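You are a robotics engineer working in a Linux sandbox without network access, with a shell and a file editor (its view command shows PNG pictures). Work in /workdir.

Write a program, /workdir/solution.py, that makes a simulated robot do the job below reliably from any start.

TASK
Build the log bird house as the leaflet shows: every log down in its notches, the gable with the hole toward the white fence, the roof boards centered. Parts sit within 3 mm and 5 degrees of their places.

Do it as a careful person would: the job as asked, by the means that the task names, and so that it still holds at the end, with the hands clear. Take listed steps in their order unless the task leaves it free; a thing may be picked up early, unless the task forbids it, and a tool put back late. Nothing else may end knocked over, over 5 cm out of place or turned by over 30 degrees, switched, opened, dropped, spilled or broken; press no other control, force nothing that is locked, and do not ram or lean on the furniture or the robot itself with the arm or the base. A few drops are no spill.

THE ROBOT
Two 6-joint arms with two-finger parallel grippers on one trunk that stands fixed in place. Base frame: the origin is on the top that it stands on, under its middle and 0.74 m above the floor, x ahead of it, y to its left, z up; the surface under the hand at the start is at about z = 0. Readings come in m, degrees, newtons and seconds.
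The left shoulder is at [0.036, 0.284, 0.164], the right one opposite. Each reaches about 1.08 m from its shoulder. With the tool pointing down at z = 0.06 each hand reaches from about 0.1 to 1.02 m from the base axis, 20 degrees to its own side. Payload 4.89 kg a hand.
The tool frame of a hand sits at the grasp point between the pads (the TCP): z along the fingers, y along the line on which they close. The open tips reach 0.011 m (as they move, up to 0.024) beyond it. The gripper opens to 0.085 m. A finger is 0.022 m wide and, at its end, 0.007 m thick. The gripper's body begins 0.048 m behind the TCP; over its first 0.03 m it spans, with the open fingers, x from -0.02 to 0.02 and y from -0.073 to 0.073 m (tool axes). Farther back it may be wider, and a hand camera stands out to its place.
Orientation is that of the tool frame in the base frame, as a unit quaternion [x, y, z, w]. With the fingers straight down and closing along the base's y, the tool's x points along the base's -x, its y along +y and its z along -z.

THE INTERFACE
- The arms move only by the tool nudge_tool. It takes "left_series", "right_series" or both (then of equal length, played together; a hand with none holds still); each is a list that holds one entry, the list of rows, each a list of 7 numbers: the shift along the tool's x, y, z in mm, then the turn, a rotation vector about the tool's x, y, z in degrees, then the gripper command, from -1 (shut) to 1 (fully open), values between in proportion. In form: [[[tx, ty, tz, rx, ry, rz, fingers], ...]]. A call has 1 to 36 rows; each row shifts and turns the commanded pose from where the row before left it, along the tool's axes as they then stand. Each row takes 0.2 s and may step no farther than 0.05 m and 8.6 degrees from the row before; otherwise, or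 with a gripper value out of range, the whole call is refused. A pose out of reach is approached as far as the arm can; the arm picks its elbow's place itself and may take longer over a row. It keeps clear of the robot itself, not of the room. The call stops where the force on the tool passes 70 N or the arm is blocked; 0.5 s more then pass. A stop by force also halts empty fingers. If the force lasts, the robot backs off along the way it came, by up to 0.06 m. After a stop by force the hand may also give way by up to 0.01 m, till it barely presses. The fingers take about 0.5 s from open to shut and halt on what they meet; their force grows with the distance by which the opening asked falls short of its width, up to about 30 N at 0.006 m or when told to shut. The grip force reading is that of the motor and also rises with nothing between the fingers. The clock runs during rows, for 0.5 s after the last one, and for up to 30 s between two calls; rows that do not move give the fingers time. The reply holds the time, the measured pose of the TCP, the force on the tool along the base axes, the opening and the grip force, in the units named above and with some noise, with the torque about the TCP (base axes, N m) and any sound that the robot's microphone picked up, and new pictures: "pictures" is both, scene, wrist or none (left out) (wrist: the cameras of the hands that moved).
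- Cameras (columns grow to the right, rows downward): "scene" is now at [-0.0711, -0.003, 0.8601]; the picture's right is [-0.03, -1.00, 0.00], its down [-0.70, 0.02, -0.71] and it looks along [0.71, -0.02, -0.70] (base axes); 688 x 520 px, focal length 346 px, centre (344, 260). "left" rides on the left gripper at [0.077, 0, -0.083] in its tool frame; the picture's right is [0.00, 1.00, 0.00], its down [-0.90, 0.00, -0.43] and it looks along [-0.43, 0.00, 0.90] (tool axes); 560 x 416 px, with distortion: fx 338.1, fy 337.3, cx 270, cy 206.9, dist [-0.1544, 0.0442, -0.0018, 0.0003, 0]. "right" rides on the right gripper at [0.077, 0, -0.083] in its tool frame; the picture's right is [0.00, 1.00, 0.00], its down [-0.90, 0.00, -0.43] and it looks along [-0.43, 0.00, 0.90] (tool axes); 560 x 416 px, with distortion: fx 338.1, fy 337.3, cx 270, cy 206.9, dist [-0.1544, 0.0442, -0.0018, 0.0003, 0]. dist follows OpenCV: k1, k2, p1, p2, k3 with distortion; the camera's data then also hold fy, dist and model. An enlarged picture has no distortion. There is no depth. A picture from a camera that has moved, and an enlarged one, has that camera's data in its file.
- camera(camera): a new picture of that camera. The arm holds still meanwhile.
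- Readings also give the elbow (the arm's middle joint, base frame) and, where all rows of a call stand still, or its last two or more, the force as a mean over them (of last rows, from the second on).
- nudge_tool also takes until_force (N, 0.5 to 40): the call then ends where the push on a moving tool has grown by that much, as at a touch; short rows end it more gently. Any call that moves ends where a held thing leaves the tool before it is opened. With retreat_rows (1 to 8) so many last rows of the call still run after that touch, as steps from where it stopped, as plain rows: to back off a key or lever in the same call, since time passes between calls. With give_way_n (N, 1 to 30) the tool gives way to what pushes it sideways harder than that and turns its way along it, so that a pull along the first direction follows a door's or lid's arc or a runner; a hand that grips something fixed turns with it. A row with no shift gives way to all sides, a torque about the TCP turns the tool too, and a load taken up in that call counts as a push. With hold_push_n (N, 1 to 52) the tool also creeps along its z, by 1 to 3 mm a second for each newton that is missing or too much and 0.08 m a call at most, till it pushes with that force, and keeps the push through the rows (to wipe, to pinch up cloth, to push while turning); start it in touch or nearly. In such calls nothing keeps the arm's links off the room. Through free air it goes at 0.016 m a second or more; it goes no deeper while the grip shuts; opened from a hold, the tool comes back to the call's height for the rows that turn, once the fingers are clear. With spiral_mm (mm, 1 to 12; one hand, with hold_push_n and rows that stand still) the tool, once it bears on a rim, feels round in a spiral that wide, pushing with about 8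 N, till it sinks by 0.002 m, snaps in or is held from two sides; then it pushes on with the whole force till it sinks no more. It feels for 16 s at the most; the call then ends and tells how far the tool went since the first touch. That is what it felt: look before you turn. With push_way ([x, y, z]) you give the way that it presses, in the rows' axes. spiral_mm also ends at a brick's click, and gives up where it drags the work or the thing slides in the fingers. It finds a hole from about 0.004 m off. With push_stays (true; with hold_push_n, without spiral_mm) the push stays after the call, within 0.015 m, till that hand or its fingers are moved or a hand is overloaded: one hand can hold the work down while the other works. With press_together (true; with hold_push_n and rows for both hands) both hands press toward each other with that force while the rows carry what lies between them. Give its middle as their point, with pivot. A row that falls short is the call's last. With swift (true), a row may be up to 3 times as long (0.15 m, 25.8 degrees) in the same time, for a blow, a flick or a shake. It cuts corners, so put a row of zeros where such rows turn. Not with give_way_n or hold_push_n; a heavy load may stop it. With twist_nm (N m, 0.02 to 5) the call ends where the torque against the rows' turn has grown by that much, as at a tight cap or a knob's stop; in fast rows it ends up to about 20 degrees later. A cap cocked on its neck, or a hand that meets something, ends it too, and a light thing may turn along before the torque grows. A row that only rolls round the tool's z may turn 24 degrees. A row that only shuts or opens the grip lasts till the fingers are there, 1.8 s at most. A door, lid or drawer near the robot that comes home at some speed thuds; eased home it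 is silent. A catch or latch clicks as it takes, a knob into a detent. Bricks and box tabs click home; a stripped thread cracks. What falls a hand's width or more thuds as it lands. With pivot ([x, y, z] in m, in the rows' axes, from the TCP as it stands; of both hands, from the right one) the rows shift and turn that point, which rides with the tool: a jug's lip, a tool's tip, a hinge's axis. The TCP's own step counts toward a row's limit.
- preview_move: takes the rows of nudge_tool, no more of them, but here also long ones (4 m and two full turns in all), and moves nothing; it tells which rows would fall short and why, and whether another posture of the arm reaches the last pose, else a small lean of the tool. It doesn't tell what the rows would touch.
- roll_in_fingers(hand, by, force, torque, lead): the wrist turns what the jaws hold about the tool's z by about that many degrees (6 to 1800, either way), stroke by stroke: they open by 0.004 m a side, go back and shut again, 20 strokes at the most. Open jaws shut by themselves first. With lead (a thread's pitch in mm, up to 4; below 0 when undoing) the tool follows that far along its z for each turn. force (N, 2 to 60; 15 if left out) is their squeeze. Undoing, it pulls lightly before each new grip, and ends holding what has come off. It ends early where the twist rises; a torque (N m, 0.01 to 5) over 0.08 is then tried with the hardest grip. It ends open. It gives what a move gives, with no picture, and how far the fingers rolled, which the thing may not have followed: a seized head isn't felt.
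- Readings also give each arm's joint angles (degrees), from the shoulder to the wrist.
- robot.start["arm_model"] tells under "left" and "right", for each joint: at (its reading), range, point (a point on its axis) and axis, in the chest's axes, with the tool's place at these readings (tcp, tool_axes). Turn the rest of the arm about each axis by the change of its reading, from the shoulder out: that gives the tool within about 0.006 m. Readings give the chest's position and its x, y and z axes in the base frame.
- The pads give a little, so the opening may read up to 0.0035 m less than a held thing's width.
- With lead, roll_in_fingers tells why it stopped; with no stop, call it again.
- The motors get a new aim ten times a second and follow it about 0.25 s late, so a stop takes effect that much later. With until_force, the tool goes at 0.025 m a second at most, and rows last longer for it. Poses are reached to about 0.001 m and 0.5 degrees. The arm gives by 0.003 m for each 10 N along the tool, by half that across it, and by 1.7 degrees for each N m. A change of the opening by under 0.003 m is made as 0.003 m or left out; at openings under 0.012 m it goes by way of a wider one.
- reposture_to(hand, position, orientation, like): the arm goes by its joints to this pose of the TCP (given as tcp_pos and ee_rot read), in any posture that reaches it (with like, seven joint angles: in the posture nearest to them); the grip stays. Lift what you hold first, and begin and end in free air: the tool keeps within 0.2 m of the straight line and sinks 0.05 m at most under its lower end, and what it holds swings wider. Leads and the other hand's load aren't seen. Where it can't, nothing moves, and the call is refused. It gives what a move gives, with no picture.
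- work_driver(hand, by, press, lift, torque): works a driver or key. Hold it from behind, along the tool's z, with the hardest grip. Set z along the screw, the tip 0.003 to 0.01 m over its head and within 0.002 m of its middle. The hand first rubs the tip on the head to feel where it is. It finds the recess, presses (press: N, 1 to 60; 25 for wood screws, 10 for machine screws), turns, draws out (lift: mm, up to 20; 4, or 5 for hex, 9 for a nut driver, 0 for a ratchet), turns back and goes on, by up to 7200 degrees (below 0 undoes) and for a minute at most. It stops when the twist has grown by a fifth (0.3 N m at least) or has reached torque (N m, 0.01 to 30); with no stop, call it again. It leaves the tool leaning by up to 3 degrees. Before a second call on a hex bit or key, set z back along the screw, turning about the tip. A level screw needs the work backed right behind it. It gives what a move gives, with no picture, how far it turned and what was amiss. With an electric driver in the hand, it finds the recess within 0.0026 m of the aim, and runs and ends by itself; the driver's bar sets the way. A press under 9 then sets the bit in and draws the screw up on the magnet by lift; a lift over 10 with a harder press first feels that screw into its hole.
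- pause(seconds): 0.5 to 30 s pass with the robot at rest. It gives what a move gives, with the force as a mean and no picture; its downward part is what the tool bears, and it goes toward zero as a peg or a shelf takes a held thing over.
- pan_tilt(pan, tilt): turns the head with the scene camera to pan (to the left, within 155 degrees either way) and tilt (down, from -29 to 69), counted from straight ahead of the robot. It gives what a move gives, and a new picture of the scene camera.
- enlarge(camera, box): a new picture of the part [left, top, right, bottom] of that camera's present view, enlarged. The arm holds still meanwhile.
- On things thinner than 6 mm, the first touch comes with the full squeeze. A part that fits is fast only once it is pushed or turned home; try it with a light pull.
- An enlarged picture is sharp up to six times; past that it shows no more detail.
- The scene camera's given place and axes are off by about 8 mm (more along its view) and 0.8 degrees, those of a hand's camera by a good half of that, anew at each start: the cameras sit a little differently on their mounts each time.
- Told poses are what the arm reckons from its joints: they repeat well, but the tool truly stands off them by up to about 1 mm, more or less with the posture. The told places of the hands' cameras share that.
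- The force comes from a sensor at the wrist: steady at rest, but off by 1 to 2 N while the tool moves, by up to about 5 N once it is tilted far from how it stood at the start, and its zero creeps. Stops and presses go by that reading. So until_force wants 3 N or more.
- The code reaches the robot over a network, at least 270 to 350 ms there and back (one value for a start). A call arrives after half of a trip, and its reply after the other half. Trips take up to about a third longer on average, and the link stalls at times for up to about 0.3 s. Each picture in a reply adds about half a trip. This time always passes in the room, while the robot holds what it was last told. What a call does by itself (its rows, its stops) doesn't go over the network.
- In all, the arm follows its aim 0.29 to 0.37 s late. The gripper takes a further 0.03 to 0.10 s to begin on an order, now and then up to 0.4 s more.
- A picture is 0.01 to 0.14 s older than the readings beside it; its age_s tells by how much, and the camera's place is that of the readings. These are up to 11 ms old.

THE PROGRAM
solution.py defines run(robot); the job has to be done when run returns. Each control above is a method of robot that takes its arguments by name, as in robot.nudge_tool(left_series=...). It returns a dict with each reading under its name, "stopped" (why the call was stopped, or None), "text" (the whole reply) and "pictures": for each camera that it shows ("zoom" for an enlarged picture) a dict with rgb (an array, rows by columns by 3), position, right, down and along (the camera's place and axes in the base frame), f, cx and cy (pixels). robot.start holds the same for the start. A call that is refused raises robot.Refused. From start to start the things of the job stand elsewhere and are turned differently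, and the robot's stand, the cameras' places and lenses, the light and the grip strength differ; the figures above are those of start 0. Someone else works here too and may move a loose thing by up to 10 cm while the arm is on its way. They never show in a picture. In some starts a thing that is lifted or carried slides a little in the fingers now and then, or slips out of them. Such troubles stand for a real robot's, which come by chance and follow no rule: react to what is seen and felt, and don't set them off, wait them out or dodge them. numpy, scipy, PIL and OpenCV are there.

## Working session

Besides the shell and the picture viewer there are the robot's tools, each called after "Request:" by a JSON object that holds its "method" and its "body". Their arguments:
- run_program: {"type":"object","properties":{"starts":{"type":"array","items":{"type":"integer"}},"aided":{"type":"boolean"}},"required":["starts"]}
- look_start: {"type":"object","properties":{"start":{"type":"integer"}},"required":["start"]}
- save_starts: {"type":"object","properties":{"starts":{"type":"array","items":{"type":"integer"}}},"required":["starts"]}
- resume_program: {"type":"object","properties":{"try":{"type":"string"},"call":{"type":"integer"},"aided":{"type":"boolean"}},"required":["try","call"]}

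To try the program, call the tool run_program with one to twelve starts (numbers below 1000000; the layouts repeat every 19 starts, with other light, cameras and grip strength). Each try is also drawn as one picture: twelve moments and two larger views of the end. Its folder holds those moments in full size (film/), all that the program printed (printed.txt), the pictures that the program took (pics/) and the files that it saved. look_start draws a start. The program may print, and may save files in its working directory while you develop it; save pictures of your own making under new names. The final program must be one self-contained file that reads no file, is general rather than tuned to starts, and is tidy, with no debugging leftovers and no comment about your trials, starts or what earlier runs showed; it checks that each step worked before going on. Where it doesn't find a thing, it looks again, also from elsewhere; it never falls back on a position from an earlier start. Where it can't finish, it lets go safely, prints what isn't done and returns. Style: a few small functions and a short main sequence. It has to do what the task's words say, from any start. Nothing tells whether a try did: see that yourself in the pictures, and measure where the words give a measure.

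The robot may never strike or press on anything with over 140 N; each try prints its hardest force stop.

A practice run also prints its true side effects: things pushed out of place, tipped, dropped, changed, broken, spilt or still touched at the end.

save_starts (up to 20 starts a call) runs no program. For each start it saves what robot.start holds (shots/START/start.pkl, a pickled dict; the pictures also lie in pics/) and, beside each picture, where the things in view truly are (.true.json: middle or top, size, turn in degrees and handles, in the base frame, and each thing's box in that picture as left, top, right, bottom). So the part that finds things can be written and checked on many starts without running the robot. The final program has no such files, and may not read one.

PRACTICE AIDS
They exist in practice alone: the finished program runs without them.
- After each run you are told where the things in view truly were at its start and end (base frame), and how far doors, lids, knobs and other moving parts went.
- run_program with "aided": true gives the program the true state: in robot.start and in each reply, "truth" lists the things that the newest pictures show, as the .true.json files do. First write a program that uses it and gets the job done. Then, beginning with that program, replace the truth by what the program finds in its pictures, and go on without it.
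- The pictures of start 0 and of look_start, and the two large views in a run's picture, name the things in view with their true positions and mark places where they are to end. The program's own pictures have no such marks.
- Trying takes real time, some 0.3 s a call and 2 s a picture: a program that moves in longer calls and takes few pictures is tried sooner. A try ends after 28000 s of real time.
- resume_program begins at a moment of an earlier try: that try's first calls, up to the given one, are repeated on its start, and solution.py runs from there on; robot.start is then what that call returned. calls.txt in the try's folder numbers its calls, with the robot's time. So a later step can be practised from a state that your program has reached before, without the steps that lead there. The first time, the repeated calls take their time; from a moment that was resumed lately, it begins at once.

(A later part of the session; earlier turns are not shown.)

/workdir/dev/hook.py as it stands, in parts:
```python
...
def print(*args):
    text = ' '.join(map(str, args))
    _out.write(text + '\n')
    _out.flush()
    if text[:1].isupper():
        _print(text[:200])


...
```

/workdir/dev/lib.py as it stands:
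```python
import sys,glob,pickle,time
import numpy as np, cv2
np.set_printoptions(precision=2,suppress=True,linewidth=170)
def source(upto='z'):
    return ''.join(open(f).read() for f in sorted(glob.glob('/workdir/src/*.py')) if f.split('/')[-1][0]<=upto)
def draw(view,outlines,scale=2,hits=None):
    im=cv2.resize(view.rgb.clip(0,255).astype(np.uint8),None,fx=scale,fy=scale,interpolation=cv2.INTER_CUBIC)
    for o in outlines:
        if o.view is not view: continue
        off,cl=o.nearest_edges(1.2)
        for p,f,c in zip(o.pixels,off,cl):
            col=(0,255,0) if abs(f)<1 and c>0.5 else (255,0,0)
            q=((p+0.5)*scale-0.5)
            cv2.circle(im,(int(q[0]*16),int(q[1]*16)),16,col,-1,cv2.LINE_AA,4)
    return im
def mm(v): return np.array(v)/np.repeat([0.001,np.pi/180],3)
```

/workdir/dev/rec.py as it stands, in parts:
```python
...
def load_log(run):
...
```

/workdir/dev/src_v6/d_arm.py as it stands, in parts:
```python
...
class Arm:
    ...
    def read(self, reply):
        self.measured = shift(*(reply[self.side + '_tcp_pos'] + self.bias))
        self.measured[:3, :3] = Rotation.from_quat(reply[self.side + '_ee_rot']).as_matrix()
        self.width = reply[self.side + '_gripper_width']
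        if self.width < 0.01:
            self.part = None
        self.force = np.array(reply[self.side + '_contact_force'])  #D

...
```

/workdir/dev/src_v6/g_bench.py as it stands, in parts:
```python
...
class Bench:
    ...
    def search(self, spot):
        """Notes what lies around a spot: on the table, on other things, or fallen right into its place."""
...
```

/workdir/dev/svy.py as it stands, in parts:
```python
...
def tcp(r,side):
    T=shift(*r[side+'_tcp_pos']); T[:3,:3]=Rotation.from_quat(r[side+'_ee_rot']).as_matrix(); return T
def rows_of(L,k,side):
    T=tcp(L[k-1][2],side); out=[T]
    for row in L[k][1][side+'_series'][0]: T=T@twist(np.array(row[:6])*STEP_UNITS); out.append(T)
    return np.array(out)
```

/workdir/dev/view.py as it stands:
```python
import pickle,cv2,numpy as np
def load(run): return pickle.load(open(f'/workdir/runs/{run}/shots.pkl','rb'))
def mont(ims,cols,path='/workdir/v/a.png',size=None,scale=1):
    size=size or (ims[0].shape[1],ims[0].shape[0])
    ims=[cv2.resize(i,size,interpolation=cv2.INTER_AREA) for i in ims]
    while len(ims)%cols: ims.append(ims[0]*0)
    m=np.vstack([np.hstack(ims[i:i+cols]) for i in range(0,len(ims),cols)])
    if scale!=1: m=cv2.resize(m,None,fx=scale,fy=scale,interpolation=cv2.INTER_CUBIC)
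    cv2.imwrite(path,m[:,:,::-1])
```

```bash
cd /workdir && cat > dev/miss.py <<'E'
exec(open('/workdir/dev/svy.py').read())
np.set_printoptions(precision=1,suppress=True,linewidth=170)
for run in sys.argv[1:]:
    L=load_log(run) if False else None
    f=open(f'/workdir/runs/{run}/log.pkl','rb'); L=[]
    while True:
        try: L.append(pickle.load(f))
        except EOFError: break
    for k,(name,a,r) in enumerate(L):
        if name=='nudge_tool' and a.get('until_force')==6 and r['stopped']:
            side='left' if 'left_series' in a else 'right'
            R=rows_of(L,k,side); T=tcp(r,side)
            print(run,k,side,'rows',len(R)-1,'goal',R[-1][:3,3]*1000,'at',T[:3,3]*1000,'F',np.array(r[side+'_contact_force']),'before',np.array(L[k-1][2][side+'_contact_force']),'tq',r[side+'_ft_torque'],'z',T[:3,2])
            print('    ',[l for l in r['text'].split('\n') if 'stopped' in l or 'leant' in l or 'heard' in l])
E
python3 dev/miss.py 019_start{24,26,28,32,35,36} 018_start{19,20,22,23,33,37} | cut -c1-260
```

```text
019_start24 337 right rows 7 goal [ 727.3 -135.2   27.6] at [ 727.7 -135.    39. ] F [-0.3 -0.3  0.7] before [-0.2 -0.8 -0.4] tq [0.08, -0.04, 0.01] z [ 0. -0. -1.]
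     ["stopped in row 7 (right hand): the force on the tool changed by as much as was asked; the commanded pose now lies on the row's line, as far along as the tool got"]
019_start26 237 right rows 7 goal [ 904.4 -335.3   27.8] at [ 904.9 -335.2   46.4] F [ 0.1 -0.5  0.7] before [ 0.2 -0.4 -0.8] tq [0.09, -0.02, -0.01] z [-0.1  0.  -1. ]
     ["stopped in row 6 (right hand): the force on the tool changed by as much as was asked; the commanded pose now lies on the row's line, as far along as the tool got"]
019_start28 444 left rows 7 goal [737.7 101.2  32.6] at [738.4 101.   34.5] F [1.5 1.2 1.4] before [1.3 1.6 0.8] tq [0.01, 0.06, -0.13] z [-0.4 -0.6 -0.7]
     ["stopped in row 7 (left hand): the force on the tool changed by as much as was asked; the commanded pose now lies on the row's line, as far along as the tool got"]
019_start28 466 left rows 7 goal [737.4  99.5  32.5] at [738.   99.7  34.9] F [1.6 2.3 1. ] before [2.5 1.5 0.1] tq [-0.13, 0.06, -0.08] z [-0.4 -0.6 -0.7]
     ["stopped in row 7 (left hand): the force on the tool changed by as much as was asked; the commanded pose now lies on the row's line, as far along as the tool got"]
019_start32 125 right rows 7 goal [ 705.8 -313.    29.5] at [ 706.8 -313.6   34. ] F [-0.2  0.5  1.7] before [-0.6  0.7  1. ] tq [-0.16, 0.15, -0.11] z [ 0.5  0.2 -0.8]
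     ["stopped in row 7 (right hand): the force on the tool changed by as much as was asked; the commanded pose now lies on the row's line, as far along as the tool got"]
019_start35 397 right rows 7 goal [ 906.6 -316.7   27. ] at [ 907.1 -317.1   41.9] F [ 1.4  0.  -1.5] before [ 1.4 -0.2 -1.3] tq [-0.02, 0.2, -0.01] z [-0.  0. -1.]
     ["stopped in row 6 (right hand): the force on the tool changed by as much as was asked; the commanded pose now lies on the row's line, as far along as the tool got"]
019_start36 246 left rows 7 goal [ 689.2 -109.6   26.3] at [ 689.5 -110.2   33. ] F [0.  0.2 0.3] before [0.  0.3 0.5] tq [-0.03, 0.01, 0.02] z [-0.  0. -1.]
     ["stopped in row 7 (left hand): the force on the tool changed by as much as was asked; the commanded pose now lies on the row's line, as far along as the tool got"]
019_start36 330 left rows 7 goal [ 685.  -108.6   29.1] at [ 685.3 -109.6   32.1] F [0.2 0.5 0.2] before [0.3 0.4 0. ] tq [-0.09, 0.1, 0.04] z [ 0.3 -0.  -1. ]
     ["stopped in row 7 (left hand): the force on the tool changed by as much as was asked; the commanded pose now lies on the row's line, as far along as the tool got"]
018_start33 205 right rows 7 goal [974.9 -43.6  31. ] at [975.  -43.8  43.1] F [ 0.3 -0.3  1.7] before [-1.3  0.2  1.8] tq [-0.15, -0.09, -0.11] z [ 0.2  0.7 -0.7]
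     ["stopped in row 7 (right hand): the force on the tool changed by as much as was asked; the commanded pose now lies on the row's line, as far along as the tool got"]
018_start33 219 right rows 7 goal [974.9 -42.3  30.5] at [976.1 -42.2  39.6] F [-1.1  0.5  1.5] before [-1.1  0.1  1.2] tq [-0.18, -0.1, -0.15] z [ 0.2  0.7 -0.7]
     ["stopped in row 7 (right hand): the force on the tool changed by as much as was asked; the commanded pose now lies on the row's line, as far along as the tool got"]
018_start33 233 right rows 7 goal [975.3 -43.4  31.3] at [974.8 -43.   41.2] F [ 0.5 -0.3  1.4] before [-1.5  0.3  1.6] tq [-0.07, -0.11, -0.1] z [ 0.2  0.7 -0.7]
     ["stopped in row 7 (right hand): the force on the tool changed by as much as was asked; the commanded pose now lies on the row's line, as far along as the tool got"]
018_start33 247 right rows 7 goal [975.4 -43.7  31. ] at [976.  -44.6  34.7] F [ 0.  -2.1  2.4] before [-1.1  0.3  1.5] tq [-0.21, -0.03, 0.01] z [ 0.2  0.7 -0.7]
     ["stopped in row 7 (right hand): the force on the tool changed by as much as was asked; the commanded pose now lies on the row's line, as far along as the tool got"]
```

```bash
cd /workdir && for s in 24 26 29 32 35 36; do echo "=== $s"; grep -B5 -A3 "missed its part" runs/019_start$s/out.txt | grep -E "take|loose" | cut -c1-330; done
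```

```text
=== 24
  take right short log [ 733.5 -128.6   49.6] -10/+0 lean 0
loose 3 s [ 734. -129.   50.] 0.83 | l [ 922. -228.   -2.] 0.81 | l [ 838. -167.   -8.] 0.73
=== 26
  take right long log [ 902.3 -335.4   -2.6] +0/+8 lean 0
loose 3 l [ 894. -279.   -5.] 0.83 | l [ 830. -355.   -3.] 0.85* | s [ 919. -508.  -27.] 0.85 | s [ 678. -245.  -17.] 0.82
=== 29
  take right long log [ 918.1 -375.4    2. ] +0/+0 lean 0
loose 3 l [ 945. -289.    1.] 0.89* | s [ 717. -362.   -2.] 0.87 | l [ 842. -585.   87.] 0.84
  take right roof board [ 689.6 -154.3  175.3] -10/+0 lean 0
loose 3 r [ 688. -205.  -12.] 0.83*
=== 32
  take right short log [ 727.9 -303.2   24.9] +10/+35 lean 0
loose 3 l [ 870. -378.    2.] 0.85 | s [ 844. -450.  -19.] 0.86 | s [ 664. -296.   27.] 0.86* | s [ 570. -271.   76.] 0.86 | l [ 909. -281.   -0.] 0.81 | l [ 928. -330.    0.] 0.78 | s [578. -97. -77.] 0.86 | s [ 563. -400.   -2.] 0.85
=== 35
  take right long log [ 908.2 -319.6    4.5] +0/+0 lean 0
loose 3 l [ 929. -450.  -42.] 0.83 | l [ 834. -314.    3.] 0.75* | s [ 701. -107.   -6.] 0.90
=== 36
  take left short log [ 690.4 -109.6   -7. ] +0/+0 lean 0
loose 3 s [ 676. -164.    1.] 0.83 | l [ 930. -165.    0.] 0.85 | s [767. -78.  -3.] 0.74 | s [ 690. -110.   -7.] 0.75 | l [ 882. -274.   -6.] 0.77 | l [ 934. -225.    3.] 0.73 | l [ 895. -381.   -2.] 0.77 | l [ 908. -337.   -3.] 0.68
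  take left short log [ 690.4 -109.6   -7.2] +0/+16 lean 0
loose 3 s [767. -77.  -4.] 0.84 | l [ 930. -165.    0.] 0.86 | s [ 690. -110.   -7.] 0.77 | l [ 934. -225.    3.] 0.71 | l [ 908. -337.   -3.] 0.80
```

```bash
cd /workdir && cat > dev/idx.py <<'E'
import sys,glob
# prints the log lines with the number of their note picture
run=sys.argv[1]; files=sorted(glob.glob(f'/workdir/runs/{run}/n*.jpg'))
pool={k:[f.split('/')[-1][1:4] for f in files if k in f] for k in ('take','held','house','seated','stray')}
for i,l in enumerate(open(f'/workdir/runs/{run}/out.txt'),1):
    l=l.rstrip(); tag=''
    for key,start in (('take','    match'),('held','    held'),('house','    house'),('seated','    seated')):
        if l.startswith(start) and pool[key]: tag=pool[key].pop(0)
    if l.startswith('stray') and '] ' in l and len(l.split(']'))>2:
        n=int(l.split(']')[1].split()[0]); tag=','.join(pool['stray'][:n]); del pool['stray'][:n]
    if 'guess' not in l: print(i,('#'+tag) if tag else '',l[:210])
E
python3 dev/idx.py 019_start24 | sed -n 185,205p; python3 dev/idx.py 019_start36 | grep -B5 -A1 "missed"
```

```text
197    [call 337 t=938.8] stopped in row 7 (right hand): the force on the tool changed by as much as was asked; the commanded pose now lies on the row's line, as far along as the tool got
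198      width 30.0 stopped in row 7 (right hand): the force on the tool changed by as much as was asked; the commanded pose now lies on the row's line, as far along as the tool got
199  Looking again: the right hand missed its part.
200  house again 3 1 0.72 [814.7  28.9   0.1]
201  loose 3 s [ 734. -129.   50.] 0.83 | l [ 922. -228.   -2.] 0.81 | l [ 838. -167.   -8.] 0.73
202  short log in layer 3 call 353
203    cost 0.2
204    take left short log [629.8 193.4 -78.5] +10/+8 lean 0
205 #074     match 0.89 [-2.18  0.65  0.71  0.01 -0.02 -0.19]
206      width 20.0 None
207 #075     held 0.85 w 20.0 [ 0.23  0.22  0.65  0.   -0.03 -0.06] [39. 35. 34. 34.]
208    put left short log in layer 3 [-60.   0.  77.]
209 #076     held 0.77 w 20.0 [-0.01 -0.13  0.17 -0.    0.04 -0.14] [30. 24. 24. -9.]
210 #077     house 0.80 [814.7  29.4  -0.1] [0.16 0.18 0.05]
211 #078     held 0.78 w 20.0 [ 0.01  0.03  0.1  -0.    0.03 -0.01] [ 31.  25.  23. -12.]
212 #079     house 0.81 [814.7  29.6  -0. ] [0.02 0.2  0.04]
213      down None short 3.8 [-0.6 -0.6  2.5]
214      home short 1.6 [-1.1  0.8  2. ]
215 #080     house 0.83 [814.5  29.6  -0.1] [-0.03  0.09  0.06]
216 #081     seated 0.82 [-0.01  0.18  0.32  0.    0.01 -0.23] 56 58
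217  short log in layer 3 call 370
128    cost 0.0
129    take left short log [ 690.4 -109.6   -7. ] +0/+0 lean 0
130 #041     match 0.92 [-0.55 -0.09  0.54 -0.01 -0.02 -0.05]
131    [call 246 t=736.2] stopped in row 7 (left hand): the force on the tool changed by as much as was asked; the commanded pose now lies on the row's line, as far along as the tool got
132      width 30.0 stopped in row 7 (left hand): the force on the tool changed by as much as was asked; the commanded pose now lies on the row's line, as far along as the tool got
133  Looking again: the left hand missed its part.
134  house again 3 1 0.71 [816.   29.9  -0. ]
--
197    cost 0.4
198    take left short log [ 690.4 -109.6   -7.2] +0/+16 lean 0
199 #074     match 0.91 [-0.85 -0.05  0.35  0.    0.    0.12]
200    [call 330 t=946.2] stopped in row 7 (left hand): the force on the tool changed by as much as was asked; the commanded pose now lies on the row's line, as far along as the tool got
201      width 30.0 stopped in row 7 (left hand): the force on the tool changed by as much as was asked; the commanded pose now lies on the row's line, as far along as the tool got
202  Looking again: the left hand missed its part.
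203  house again 3 1 0.75 [815.5  30.2  -0.1]
```

```bash
cd /workdir && python3 - <<'E'
import sys,glob; sys.path.insert(0,'/workdir/dev')
from view import *
ims=[cv2.imread(glob.glob(f'/workdir/runs/{run}/n{k:03d}_*.jpg')[0])[:,:,::-1] for run,k in (('019_start24',73),('019_start36',41),('019_start36',74))]
mont(ims,3,scale=0.5)
E
python3 dev/idx.py 019_start36 | sed -n '/690/p' | grep take
```

```text
129    take left short log [ 690.4 -109.6   -7. ] +0/+0 lean 0
198    take left short log [ 690.4 -109.6   -7.2] +0/+16 lean 0
207    take left short log [ 690.4 -109.6   -7.2] +20/+0 lean 0
```

View /workdir/v/a.png

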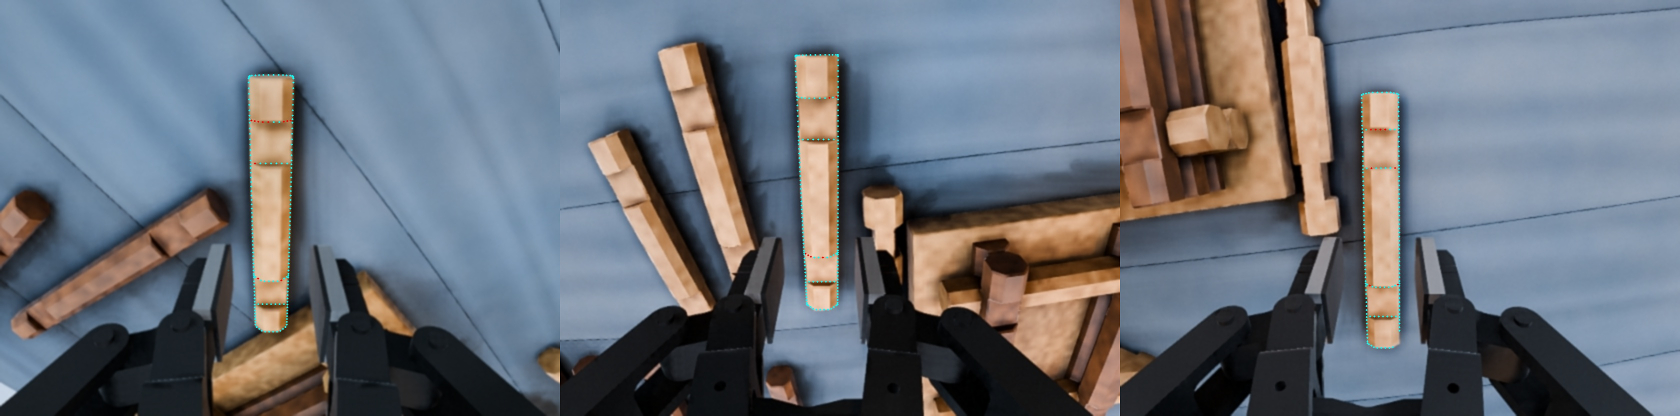

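```bash
cd /workdir && python3 dev/idx.py 019_start28 | grep -A48 "710.   21.8" | cut -c1-170 | grep -v -E "held|house |stand"; echo ======; python3 dev/idx.py 019_start31 | grep -B22 -m1 -A6 "no free spot" | cut -c1-200; echo =====; python3 dev/idx.py 019_start35 | grep -A45 -m1 "DROP gable" | cut -c1-200
```

```text
256    take left short log [710.   21.8  75.1] +65/+55 lean 0
257 #092     match 0.92 [ 0.6   0.32  0.64 -0.    0.02  0.04]
258      width 0.0 None
259  Looking again: the left hand missed its part.
261  loose 3 g [615. 165. -91.] 0.91 | g [683.  17.  75.] 0.86 | s [709.  18.  75.] 0.79 | r [852. 189.  -3.] 0.87 | r [867. 321.   5.] 0.91
262  short log in layer 3 call 440
263    cost 18.4
264    take left short log [709.   17.8  74.9] +65/+45 lean 14
265 #093     match 0.86 [-0.1   0.21  0.29 -0.02  0.02 -0.02]
266    [call 444 t=1323.5] stopped in row 7 (left hand): the force on the tool changed by as much as was asked; the commanded pose now lies on the row's line, as far alon
267      width 30.0 stopped in row 7 (left hand): the force on the tool changed by as much as was asked; the commanded pose now lies on the row's line, as far along as th
268  Looking again: the left hand missed its part.
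270  loose 3 g [615. 165. -91.] 0.90 | g [682.  16.  75.] 0.86 | s [709.  18.  75.] 0.73
271  short log in layer 3 call 461
272    cost 26.4
273    take left short log [709.1  17.9  74.9] +65/+45 lean 14
274 #094     match 0.85 [-0.27  0.2   0.32 -0.03  0.02 -0.09]
275    [call 466 t=1391.2] stopped in row 7 (left hand): the force on the tool changed by as much as was asked; the commanded pose now lies on the row's line, as far alon
276      width 30.0 stopped in row 7 (left hand): the force on the tool changed by as much as was asked; the commanded pose now lies on the row's line, as far along as th
277  Looking again: the left hand missed its part.
279  loose 3 g [615. 165. -91.] 0.91 | g [682.  15.  76.] 0.86 | s [709.  18.  75.] 0.74
280  short log in layer 3 call 483
281    cost 34.4
282    take left short log [709.1  17.8  74.9] +65/+45 lean 14
283 #095     match 0.80 [ 0.1   0.51  0.31 -0.03  0.02  0.  ]
284      width 0.0 None
285  Looking again: the left hand missed its part.
287  loose 3 g [615. 165. -91.] 0.90 | g [680.  14.  77.] 0.90 | s [729.  -0. -90.] 0.75*
288  short log in layer 3 call 506
289    cost 16.3
290    take left short log [729.1  -0.2 -90.4] +65/+35 lean 8
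291 #096     match 0.90 [-0.11 -0.48  0.34 -0.02 -0.01 -0.15]
292      width 20.5 None
294    set down [680. 200.  90.]
295  loose 3 g [616. 165. -91.] 0.88 | r [868. 320.   5.] 0.91 | r [852. 188.  -3.] 0.79 | s [682. 200. -90.] 0.76* | r [926. 258.   1.] 0.80 | r [883. 491. -92.] 0.76
296  short log in layer 3 call 524
297    cost 4.0
298    take left short log [681.7 199.7 -90.1] +20/+45 lean 0
299 #098     match 0.92 [-0.46 -0.1   0.64  0.   -0.01 -0.13]
300      width 20.1 None
302    DROP short log row 9 of 14 [847.66  14.23 195.8 ] call 531
303  Looking again: test drop.
======
24    cost 0.1
25    take right short log [ 698.6 -123.4    5.7] +0/+8 lean 0
26 #000     match 0.91 [ 0.78  0.33  0.58  0.   -0.    0.05]
27      width 19.9 None
28 #001     held 0.84 w 19.9 [ 0.47  0.7  -0.05 -0.    0.06  0.  ] [40. 34. 34. 34.]
29    DROP short log row 16 of 18 [711.85  -8.26  93.42] call 74
30  Looking again: test drop.
31  house again 3 1 0.72 [784.3   5.2  -1. ]
32  loose 4 l [615.  69.  75.] 0.88 | r [903. 159.   6.] 0.85 | s [ 691. -175.   -0.] 0.87 | s [ 667. -224.   -5.] 0.86 | r [898. 301.  53.] 0.86 | l [ 930. -222.   -6.] 0.91 | l [ 911. -136.   -7.] 0
45        fits [(137, 0.74), (29, 0.55), (8, 0.51), (133, 0.73), (-12, 0.32), (-22, 0.46), (-15, 0.32), (-15, 0.28), (-18, 0.3), (-70, 0.38), (-32, 0.44), (-8, 0.33)]
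46 #002,003,004 stray short log [0.72 0.   0.08] 3 0.74 [722.42  -4.25  39.15  -1.62  -1.81  89.  ]
47  short log in layer 1 call 94
48    cost -39.9
49    take right short log [722.4  -4.2  89. ] +0/+8 lean 0
50 #005     match 0.77 [ 0.22  0.55  0.44  0.39  0.42 -0.04]
51      width 22.3 None
52 #006     held 0.69 w 22.3 [-0.24  0.65 -0.04 45.   -0.05 -0.15] [23. 16. 16. 13.]
53    meeting cost 14.9
54    hand over right [ 0.61 -0.01  0.18] +30/+35
55 #007     held 0.88 w 22.3 [ 0.13  0.02 -0.06 -0.   -0.04  0.01] [46. 40. 39. 37.]
56      width 19.9 None
57 #008     held 0.78 w 19.9 [-0.17  0.16  0.4  -0.    0.05 -0.15] [36. 29. 25.  4.]
58  Looking again: there is no free spot for the short log.
59  house again 3 1 0.77 [784.1   4.9  -1. ]
60  Looking again: there is no free spot for the short log.
61  house again 3 1 0.76 [784.3   5.1  -1. ]
62  Looking again: there is no free spot for the short log.
63  house again 3 1 0.76 [784.2   4.9  -1. ]
64  Looking again: there is no free spot for the short log.
=====
354    DROP gable row 19 of 27 [718.63 123.39 257.64] call 566
355    [call 567 t=1631.1] heard: thud, thud
356  Looking again: test drop.
357  house again 3 1 0.70 [786.9  35.9  -0.9]
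358  loose 3 g [611. 197.  14.] 0.81*
359 #134     seated 0.83 [ 0.5   0.03  0.1  -0.04  0.11  0.43] 188 189
360  gable with the hole call 582
361    none
362    drag left gable [610.6 196.6  14.5] [40.   -0.34  0.  ] [-0.45 -0.45 -0.77]
363 #135     match 0.87 [ 0.45  2.62 -0.82 -0.01 -0.06  0.74]
364  loose 3 g [611. 197.  14.] 0.79 | l [611. 293.  84.] 0.73
365  gable with the hole call 594
366    none
367    drag left gable [610.7 196.8  14.3] [104.62  58.77   0.  ] [-0.45 -0.45 -0.77]
368 #136     match 0.89 [ 0.49  2.72 -0.69 -0.01 -0.02  0.93]
369  loose 3 g [611. 197.  14.] 0.84 | l [611. 293.  85.] 0.64 | r [913. 236.   5.] 0.67
370  gable with the hole call 606
371    none
372    drag left gable [611.  196.7  14.3] [104.65  58.72   0.  ] [-0.45 -0.45 -0.77]
373 #137     match 0.90 [-0.02  2.38 -0.67 -0.01 -0.01  0.76]
374  loose 3 g [611. 197.  14.] 0.82 | l [611. 293.  85.] 0.70 | r [914. 237.   5.] 0.68
375  gable with the hole call 618
376    none
377    drag left gable [610.8 196.8  14.3] [104.61  58.8    0.  ] [-0.45 -0.45 -0.77]
378 #138     match 0.88 [ 0.43  2.42 -0.68 -0.02 -0.03  0.84]
379  loose 3 g [611. 197.  14.] 0.84 | l [611. 293.  84.] 0.65 | r [913. 236.   5.] 0.66
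380  gable with the hole call 630
381    none
382    drag left gable [610.9 196.8  14.4] [104.58  58.84   0.  ] [-0.45 -0.45 -0.77]
383 #139     match 0.88 [ 0.17  2.78 -0.63 -0.01 -0.02  0.85]
384  loose 3 g [611. 197.  14.] 0.85 | l [611. 293.  84.] 0.69 | r [914. 236.   5.] 0.64
385  gable with the hole call 642
386    none
387    drag left gable [610.9 196.7  14.4] [104.57  58.86   0.  ] [-0.45 -0.45 -0.77]
388 #140     match 0.90 [-0.03  2.45 -0.92 -0.02 -0.04  0.78]
389  loose 3 g [611. 197.  14.] 0.85 | l [611. 293.  84.] 0.68 | r [913. 236.   5.] 0.66
390  gable with the hole call 654
391    none
392    drag left gable [610.9 196.6  14.3] [104.62  58.77   0.  ] [-0.45 -0.45 -0.77]
393 #141     match 0.92 [ 0.13  2.36 -0.87 -0.02 -0.03  0.81]
394  loose 3 g [611. 197.  14.] 0.84 | l [611. 293.  84.] 0.64 | r [913. 236.   5.] 0.68
395  gable with the hole call 666
396    none
397    drag left gable [610.9 196.8  14.3] [104.64  58.73   0.  ] [-0.45 -0.45 -0.77]
398 #142     match 0.88 [ 0.32  2.73 -0.6  -0.01 -0.02  0.96]
399  loose 3 g [611. 197.  14.] 0.85 | l [611. 293.  84.] 0.66 | r [913. 236.   5.] 0.67
```

```bash
cd /workdir && python3 - <<'E'
import sys,glob; sys.path.insert(0,'/workdir/dev')
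from view import *
ims=[cv2.imread(glob.glob(f'/workdir/runs/{run}/n{k:03d}_*.jpg')[0])[:,:,::-1] for run,k in (('019_start35',135),('019_start28',92),('019_start31',8))]
mont(ims,3,scale=0.55)
E
```

```text
(no output)
```

View /workdir/v/a.png

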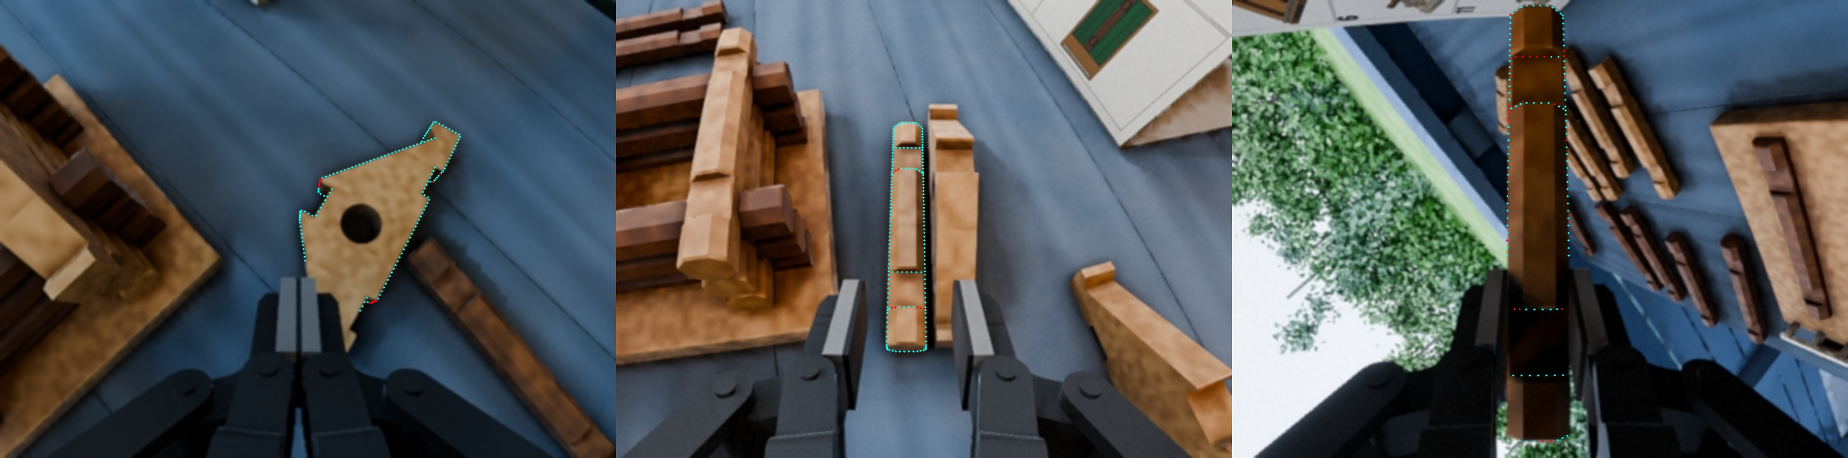

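```bash
cd /workdir && python3 dev/idx.py 019_start25 | grep -B8 -A14 "not seen in the f" | cut -c1-170; echo; python3 dev/idx.py 019_start26 | grep -B14 -A12 "not seen in the f" | cut -c1-170; echo;  python3 dev/idx.py 019_start29 | grep -B12 -A8 "does not sit" | cut -c1-170
```

```text
62    take right short log [ 698.6 -180.2   -0.1] +10/+16 lean 0
63 #009     match 0.69 [ 0.15  0.68  0.06 -0.   -0.01  0.09]
64      width 20.0 None
65 #010     held 0.81 w 20.0 [-0.54  0.32 -0.2  -0.    0.02 -0.05] [34. 28. 28. 26.]
66    put right short log in layer 1 [60.  0. 33.]
67 #011     held 0.52 w 20.0 [-0.1   0.24 -0.06  0.    0.   -0.01] [  2.  -3.  -4. -32.]
68 #012     house 0.67 [ 810.5    8.6 -178.5] [-0.26  0.1  -0.03]
69 #013     held 0.40 w 20.0 [-0.39 -0.04  0.22  0.   -0.    0.02] [-11. -16. -20. -31.]
70  Looking again: the short log is not seen in the fingers as it should be.
71  house again 3 1 0.71 [ 810.4    8.2 -178.5]
72    set down [ 620. -360. -120.]
73  loose 4 s [ 557. -239.  -82.] 0.82 | l [ 774. -426.  -80.] 0.77 | s [ 617. -359.   60.] 0.78* | s [ 946. -509.   40.] 0.85 | l [ 910. -381.   -1.] 0.73 | s [ 716. -23
74  short log in layer 1 call 156
75    cost 1.3
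76    take right short log [ 557.3 -238.9  -82.5] +10/+16 lean 0
77 #014     match 0.67 [-0.1   0.06  0.11  0.   -0.01  0.03]
78      width 20.0 None
79 #015     held 0.75 w 20.0 [ 0.08  0.53  0.14 -0.   -0.03 -0.24] [27. 26. 23. 22.]
80    put right short log in layer 1 [60.  0. 33.]
81 #016     held 0.52 w 20.0 [-0.11  0.02  0.15 -0.   -0.02 -0.  ] [ 2. -2. -2. -4.]
82 #017     house 0.67 [ 810.7    8.7 -178.5] [-0.49  0.14 -0.01]
83 #018     held 0.41 w 20.0 [ 0.24 -0.05  0.04  0.   -0.01  0.03] [-10. -16. -32. -34.]
84 #019     house 0.69 [ 810.6    8.6 -178.5] [-0.44  0.21 -0.  ]

310 #124     seated 0.88 [ 0.18 -0.21  0.49 -0.   -0.07  0.15] 79 77
311  plain gable call 439
312    cost 14.0
313    take left gable [645.9 159.6  85.1] +0/+0/r90 lean 0
314 #125     match 0.83 [-0.24 -1.45  0.2   0.04  0.04  0.35]
315      width 58.3 None
316 #126     held 0.88 w 58.0 [-0.13  0.94  0.6  -0.    0.22  0.  ] [54. 47. 47. 44.]
317    meeting cost 1.6
318    hand over left [0.69 0.02 0.17] +24/+25
319 #127     held 0.81 w 58.0 [0.04 0.34 0.02 0.   0.01 0.02] [ 44.   9.   4. -12.]
320      width 20.2 None
321 #128     held 0.45 w 20.2 [-6.94  0.07 -1.01 -0.    0.    0.5 ] [-14. -17. -18. -20.]
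322    put right plain gable [-60.   0.  88.]
323 #129     held 0.37 w 20.2 [-2.16  0.25  0.12  0.    0.03 -0.2 ] [-23. -27. -27. -29.]
324  Looking again: the gable is not seen in the fingers as it should be.
325  house again 3 1 0.67 [786.9  42.4   0.6]
326    set down [ 650. -120.  150.]
327    [call 469 t=1260.6] stopped in row 5 (right hand): the force on the tool changed by as much as was asked; the commanded pose now lies on the row's line, as far alo
328  loose 3 g [ 663. -126.  -32.] 0.88*
329 #130     seated 0.72 [ 0.28 -0.59 -0.14  0.11  0.09  0.35] 133 131
330  plain gable call 477
331    cost 0.0
332    take left gable [ 662.7 -125.9  -31.8] +0/+0 lean 0
333 #131     match 0.93 [-0.2  -0.05  1.16 -0.03 -0.01  0.06]
334      width 20.2 None
335 #132     held 0.86 w 20.2 [-0.28 -0.09 -0.41  0.02  0.01  0.05] [43. 39. 38. 38.]
336    put left plain gable [-60.   0.  88.]

435 #164     match 0.94 [-0.14 -0.55  0.08  1.    0.03 -0.02]
436      width 38.3 None
437 #165     held 0.85 w 38.3 [-0.9   0.34 -0.59 -0.   -0.05  0.12] [28. 23. 23. 21.]
438    put left lower roof board [  0. -62. 116.]
439 #166     held 0.89 w 38.3 [-0.06 -0.04 -0.13 -0.   -0.02 -0.08] [31. 26. 22.]
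440 #167     house 0.67 [701.  -73.1  -4.9] [ 1.65 -0.28  0.12]
441 #168     held 0.88 w 38.3 [ 0.1  -0.02 -0.07 -0.   -0.02  0.01] [31. 25. 21.]
442 #169     house 0.60 [701.  -73.3  -5. ] [ 1.51 -0.28  0.14]
443      down None short 2.4 [ 0.5  1.9 -1.8]
444      home short -0.2 [ 0.4  1.9 -2.3]
445 #170     house 0.66 [700.9 -73.4  -4.9] [ 1.63 -0.3   0.19]
446 #171     seated 0.98 [-0.09  0.82 -3.09  0.17  0.25  0.16] 47 64
447  Looking again: the lower roof board does not sit in its place.
448  house again 3 49 0.57 [701.7 -70.8  -4.8]
449  loose 3 r [ 688. -205.  -12.] 0.82
462        fits [(192, 0.93), (193, 0.93), (192, 0.93), (21, 0.55), (20, 0.54), (-1, 0.5), (52, 0.63), (86, 0.69), (2, 0.5), (20, 0.55), (33, 0.57), (12, 0.53)]
463 #172,173,174 stray roof board [ 0.68 -0.16  0.16] 3 0.93 [ 695.9  -131.28  115.41   -2.38  -59.32  165.15]
464 #175     seated 0.93 [-0.27 -0.83  0.09  0.42  0.04 -0.08] 174 183
465 #176     seated 0.90 [-0.53  0.05 -0.78  0.43  0.03 -0.04] 180 168
466  upper roof board call 663
467    cost 0.7
```

```bash
cd /workdir && python3 - <<'E'
import sys,glob; sys.path.insert(0,'/workdir/dev')
from view import *
ims=[cv2.imread(glob.glob(f'/workdir/runs/{run}/n{k:03d}_*.jpg')[0])[:,:,::-1] for run,k in (('019_start25',13),('019_start26',128),('019_start26',129),('019_start29',169))]
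mont(ims,2,scale=0.7)
E
```

```text
(no output)
```

View /workdir/v/a.png

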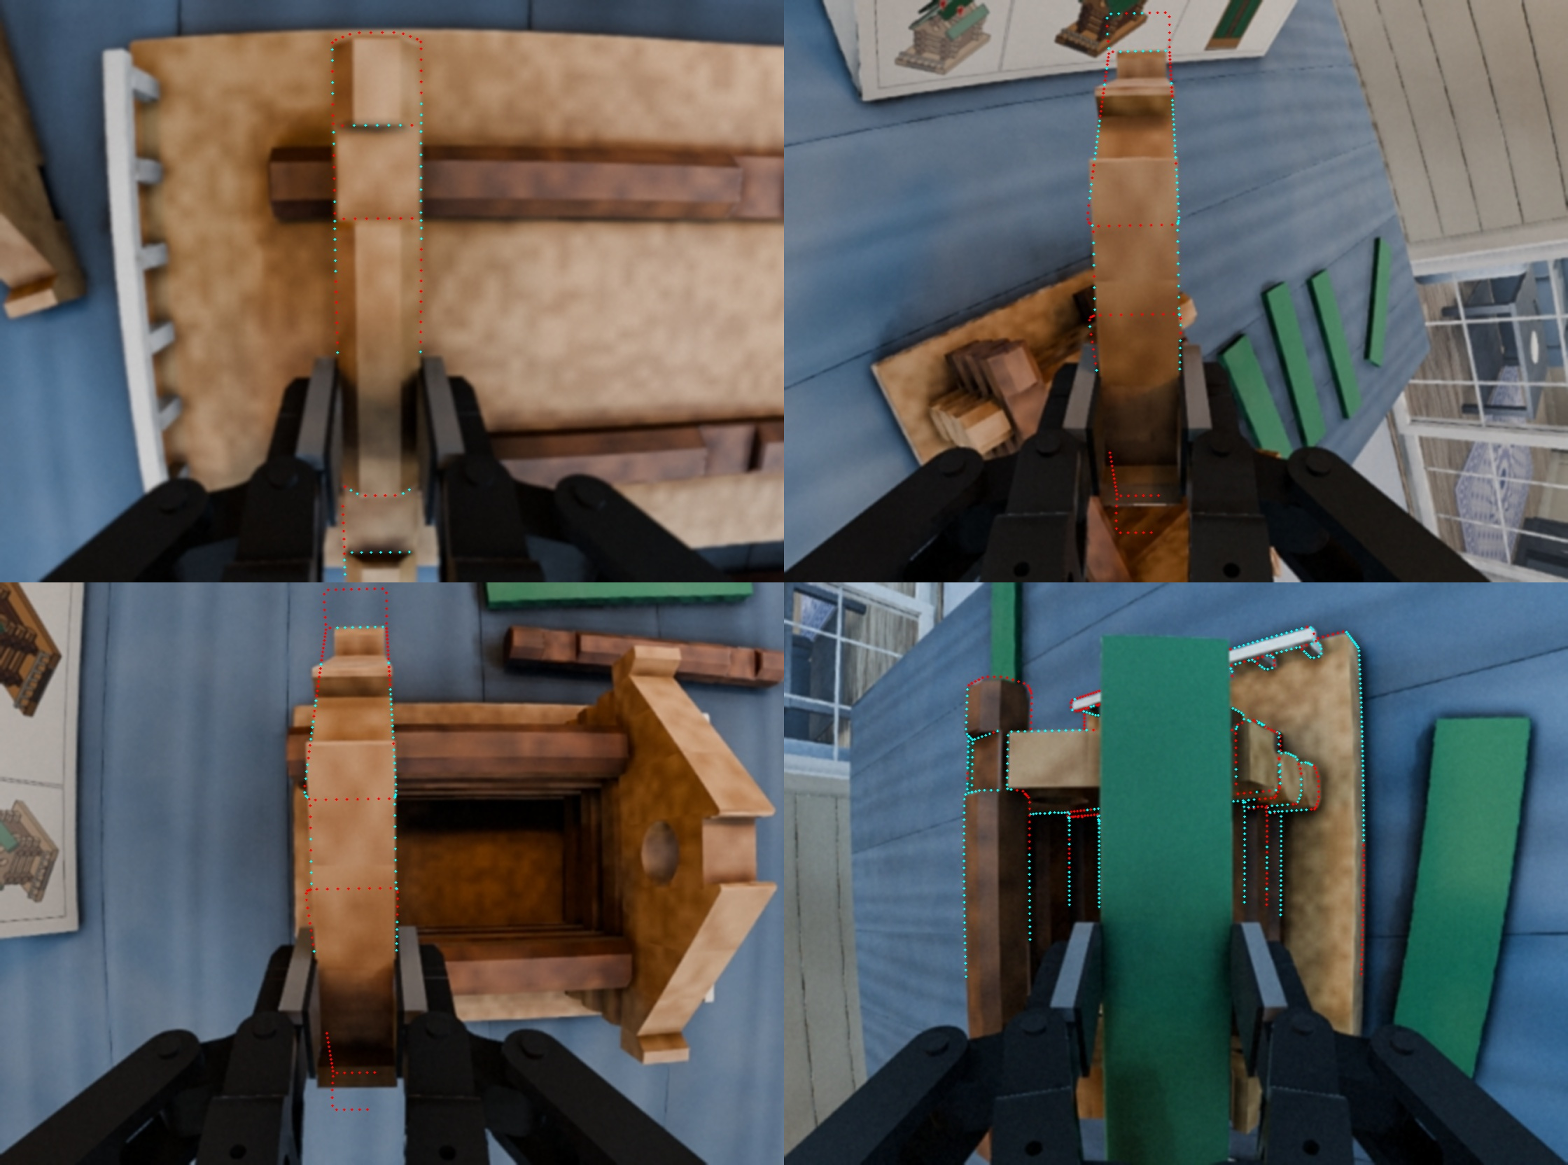

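```bash
cd /workdir && python3 - <<'E'
import glob,re,numpy as np
for key in ('    match','    held','    house ','    seated','house again'):
    print(key)
    for run in sorted(glob.glob('runs/01[89]_*')):
        v=[]
        try: lines=open(run+'/out.txt').read().split('\n')
        except: continue
        for l in lines:
            if l.startswith(key):
                m=re.search(r'\d\.\d\d',l); v.append(float(m.group()))
        if v: print('   ',run[5:],len(v),np.sort(v)[:6],'med',np.median(v))
E
```

```text
    match
    018_start19 14 [0.79 0.83 0.83 0.83 0.84 0.84] med 0.85
    018_start20 20 [0.2  0.74 0.76 0.77 0.81 0.88] med 0.9
    018_start22 25 [0.66 0.68 0.73 0.87 0.87 0.88] med 0.91
    018_start23 20 [0.9  0.9  0.91 0.91 0.91 0.91] med 0.92
    018_start33 30 [0.78 0.87 0.87 0.88 0.88 0.89] med 0.925
    018_start37 25 [0.9  0.9  0.9  0.9  0.91 0.91] med 0.92
    019_start21 24 [0.6  0.84 0.86 0.89 0.89 0.9 ] med 0.91
    019_start24 38 [0. 0. 0. 0. 0. 0.] med 0.895
    019_start25 20 [0.67 0.67 0.68 0.68 0.69 0.7 ] med 0.84
    019_start26 38 [0. 0. 0. 0. 0. 0.] med 0.905
    019_start28 26 [0.8  0.8  0.8  0.85 0.86 0.87] med 0.91
    019_start29 39 [0. 0. 0. 0. 0. 0.] med 0.91
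    019_start31 2 [0.77 0.91] med 0.8400000000000001
    019_start32 17 [0.84 0.85 0.86 0.89 0.89 0.89] med 0.9
    019_start34 5 [0.67 0.67 0.68 0.68 0.69] med 0.68
    019_start35 33 [0.85 0.86 0.86 0.87 0.88 0.88] med 0.9
    019_start36 20 [0.79 0.82 0.83 0.84 0.85 0.86] med 0.89
    held
    018_start19 28 [0.61 0.63 0.64 0.64 0.65 0.66] med 0.75
    018_start20 57 [0.6  0.66 0.67 0.68 0.69 0.7 ] med 0.82
    018_start22 60 [0.31 0.46 0.55 0.59 0.61 0.61] med 0.8
    018_start23 59 [0.64 0.66 0.66 0.71 0.71 0.72] med 0.83
    018_start33 71 [0.53 0.54 0.55 0.55 0.55 0.55] med 0.86
    018_start37 63 [0.64 0.67 0.68 0.68 0.68 0.7 ] med 0.84
    019_start21 68 [0.58 0.63 0.65 0.65 0.68 0.71] med 0.83
    019_start24 65 [0.63 0.64 0.65 0.66 0.66 0.68] med 0.85
    019_start25 55 [0.4  0.41 0.52 0.52 0.53 0.53] med 0.72
    019_start26 69 [0.37 0.45 0.58 0.64 0.65 0.7 ] med 0.85
    019_start28 51 [0.61 0.62 0.63 0.63 0.64 0.67] med 0.81
    019_start29 62 [0.66 0.7  0.7  0.73 0.75 0.75] med 0.87
    019_start31 4 [0.69 0.78 0.84 0.88] med 0.81
    019_start32 41 [0.46 0.47 0.58 0.59 0.61 0.63] med 0.75
    019_start34 9 [0.58 0.6  0.6  0.61 0.77 0.78] med 0.77
    019_start35 53 [0.56 0.61 0.62 0.65 0.68 0.69] med 0.81
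    019_start36 48 [0.57 0.58 0.59 0.59 0.6  0.6 ] med 0.79
    house 
    018_start19 14 [0.17 0.17 0.17 0.17 0.18 0.18] med 0.18
    018_start20 57 [0.64 0.66 0.67 0.67 0.67 0.68] med 0.73
    018_start22 58 [0.53 0.53 0.55 0.59 0.59 0.6 ] med 0.72
    018_start23 58 [0.68 0.69 0.69 0.7  0.71 0.71] med 0.76
    018_start33 66 [0.54 0.55 0.57 0.57 0.6  0.6 ] med 0.785
    018_start37 58 [0.7  0.7  0.72 0.72 0.72 0.73] med 0.78
    019_start21 59 [0.68 0.68 0.69 0.7  0.7  0.7 ] med 0.76
    019_start24 54 [0.6  0.61 0.61 0.65 0.66 0.66] med 0.74
    019_start25 41 [0.6  0.61 0.61 0.64 0.65 0.66] med 0.71
    019_start26 57 [0.6  0.62 0.63 0.66 0.68 0.68] med 0.78
    019_start28 37 [0.61 0.62 0.63 0.64 0.65 0.67] med 0.73
    019_start29 55 [0.6  0.66 0.67 0.67 0.67 0.69] med 0.79
    019_start32 37 [0.65 0.67 0.67 0.68 0.68 0.68] med 0.74
    019_start34 6 [0.66 0.66 0.67 0.67 0.68 0.69] med 0.67
    019_start35 40 [0.62 0.63 0.66 0.67 0.68 0.68] med 0.73
    019_start36 36 [0.64 0.65 0.65 0.66 0.66 0.66] med 0.71
    seated
    018_start20 19 [0.72 0.74 0.74 0.74 0.75 0.76] med 0.78
    018_start22 19 [0.67 0.67 0.69 0.72 0.73 0.73] med 0.8
    018_start23 19 [0.74 0.74 0.75 0.77 0.77 0.78] med 0.83
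    018_start33 19 [0.74 0.77 0.77 0.77 0.78 0.79] med 0.83
    018_start37 19 [0.72 0.74 0.8  0.81 0.81 0.84] med 0.86
    019_start21 27 [0.66 0.67 0.7  0.71 0.77 0.78] med 0.84
    019_start24 53 [0.56 0.56 0.6  0.61 0.62 0.64] med 0.85
    019_start25 13 [0.61 0.66 0.66 0.67 0.69 0.69] med 0.7
    019_start26 55 [0.63 0.63 0.63 0.67 0.68 0.69] med 0.86
    019_start28 12 [0.73 0.74 0.74 0.75 0.76 0.78] med 0.785
    019_start29 60 [0.8  0.81 0.82 0.83 0.83 0.84] med 0.905
    019_start32 12 [0.69 0.72 0.74 0.74 0.74 0.76] med 0.765
    019_start34 2 [0.64 0.67] med 0.655
    019_start35 14 [0.71 0.77 0.78 0.78 0.8  0.8 ] med 0.805
    019_start36 12 [0.65 0.67 0.68 0.71 0.72 0.72] med 0.725
house again
    019_start21 5 [0.64 0.67 0.7  0.73 0.77] med 0.7
    019_start24 18 [0.69 0.7  0.7  0.7  0.71 0.71] med 0.71
    019_start25 9 [0.57 0.64 0.66 0.69 0.69 0.69] med 0.69
    019_start26 19 [0.67 0.68 0.69 0.71 0.73 0.73] med 0.74
    019_start28 11 [0.54 0.67 0.68 0.69 0.71 0.72] med 0.72
    019_start29 22 [0.57 0.65 0.65 0.66 0.67 0.68] med 0.7
    019_start31 11 [0.72 0.76 0.76 0.76 0.76 0.77] med 0.77
    019_start32 5 [0.66 0.71 0.71 0.72 0.74] med 0.71
    019_start34 2 [0.72 0.74] med 0.73
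    019_start35 7 [0.65 0.67 0.7  0.71 0.71 0.72] med 0.71
    019_start36 7 [0.46 0.67 0.69 0.71 0.73 0.74] med 0.71
```

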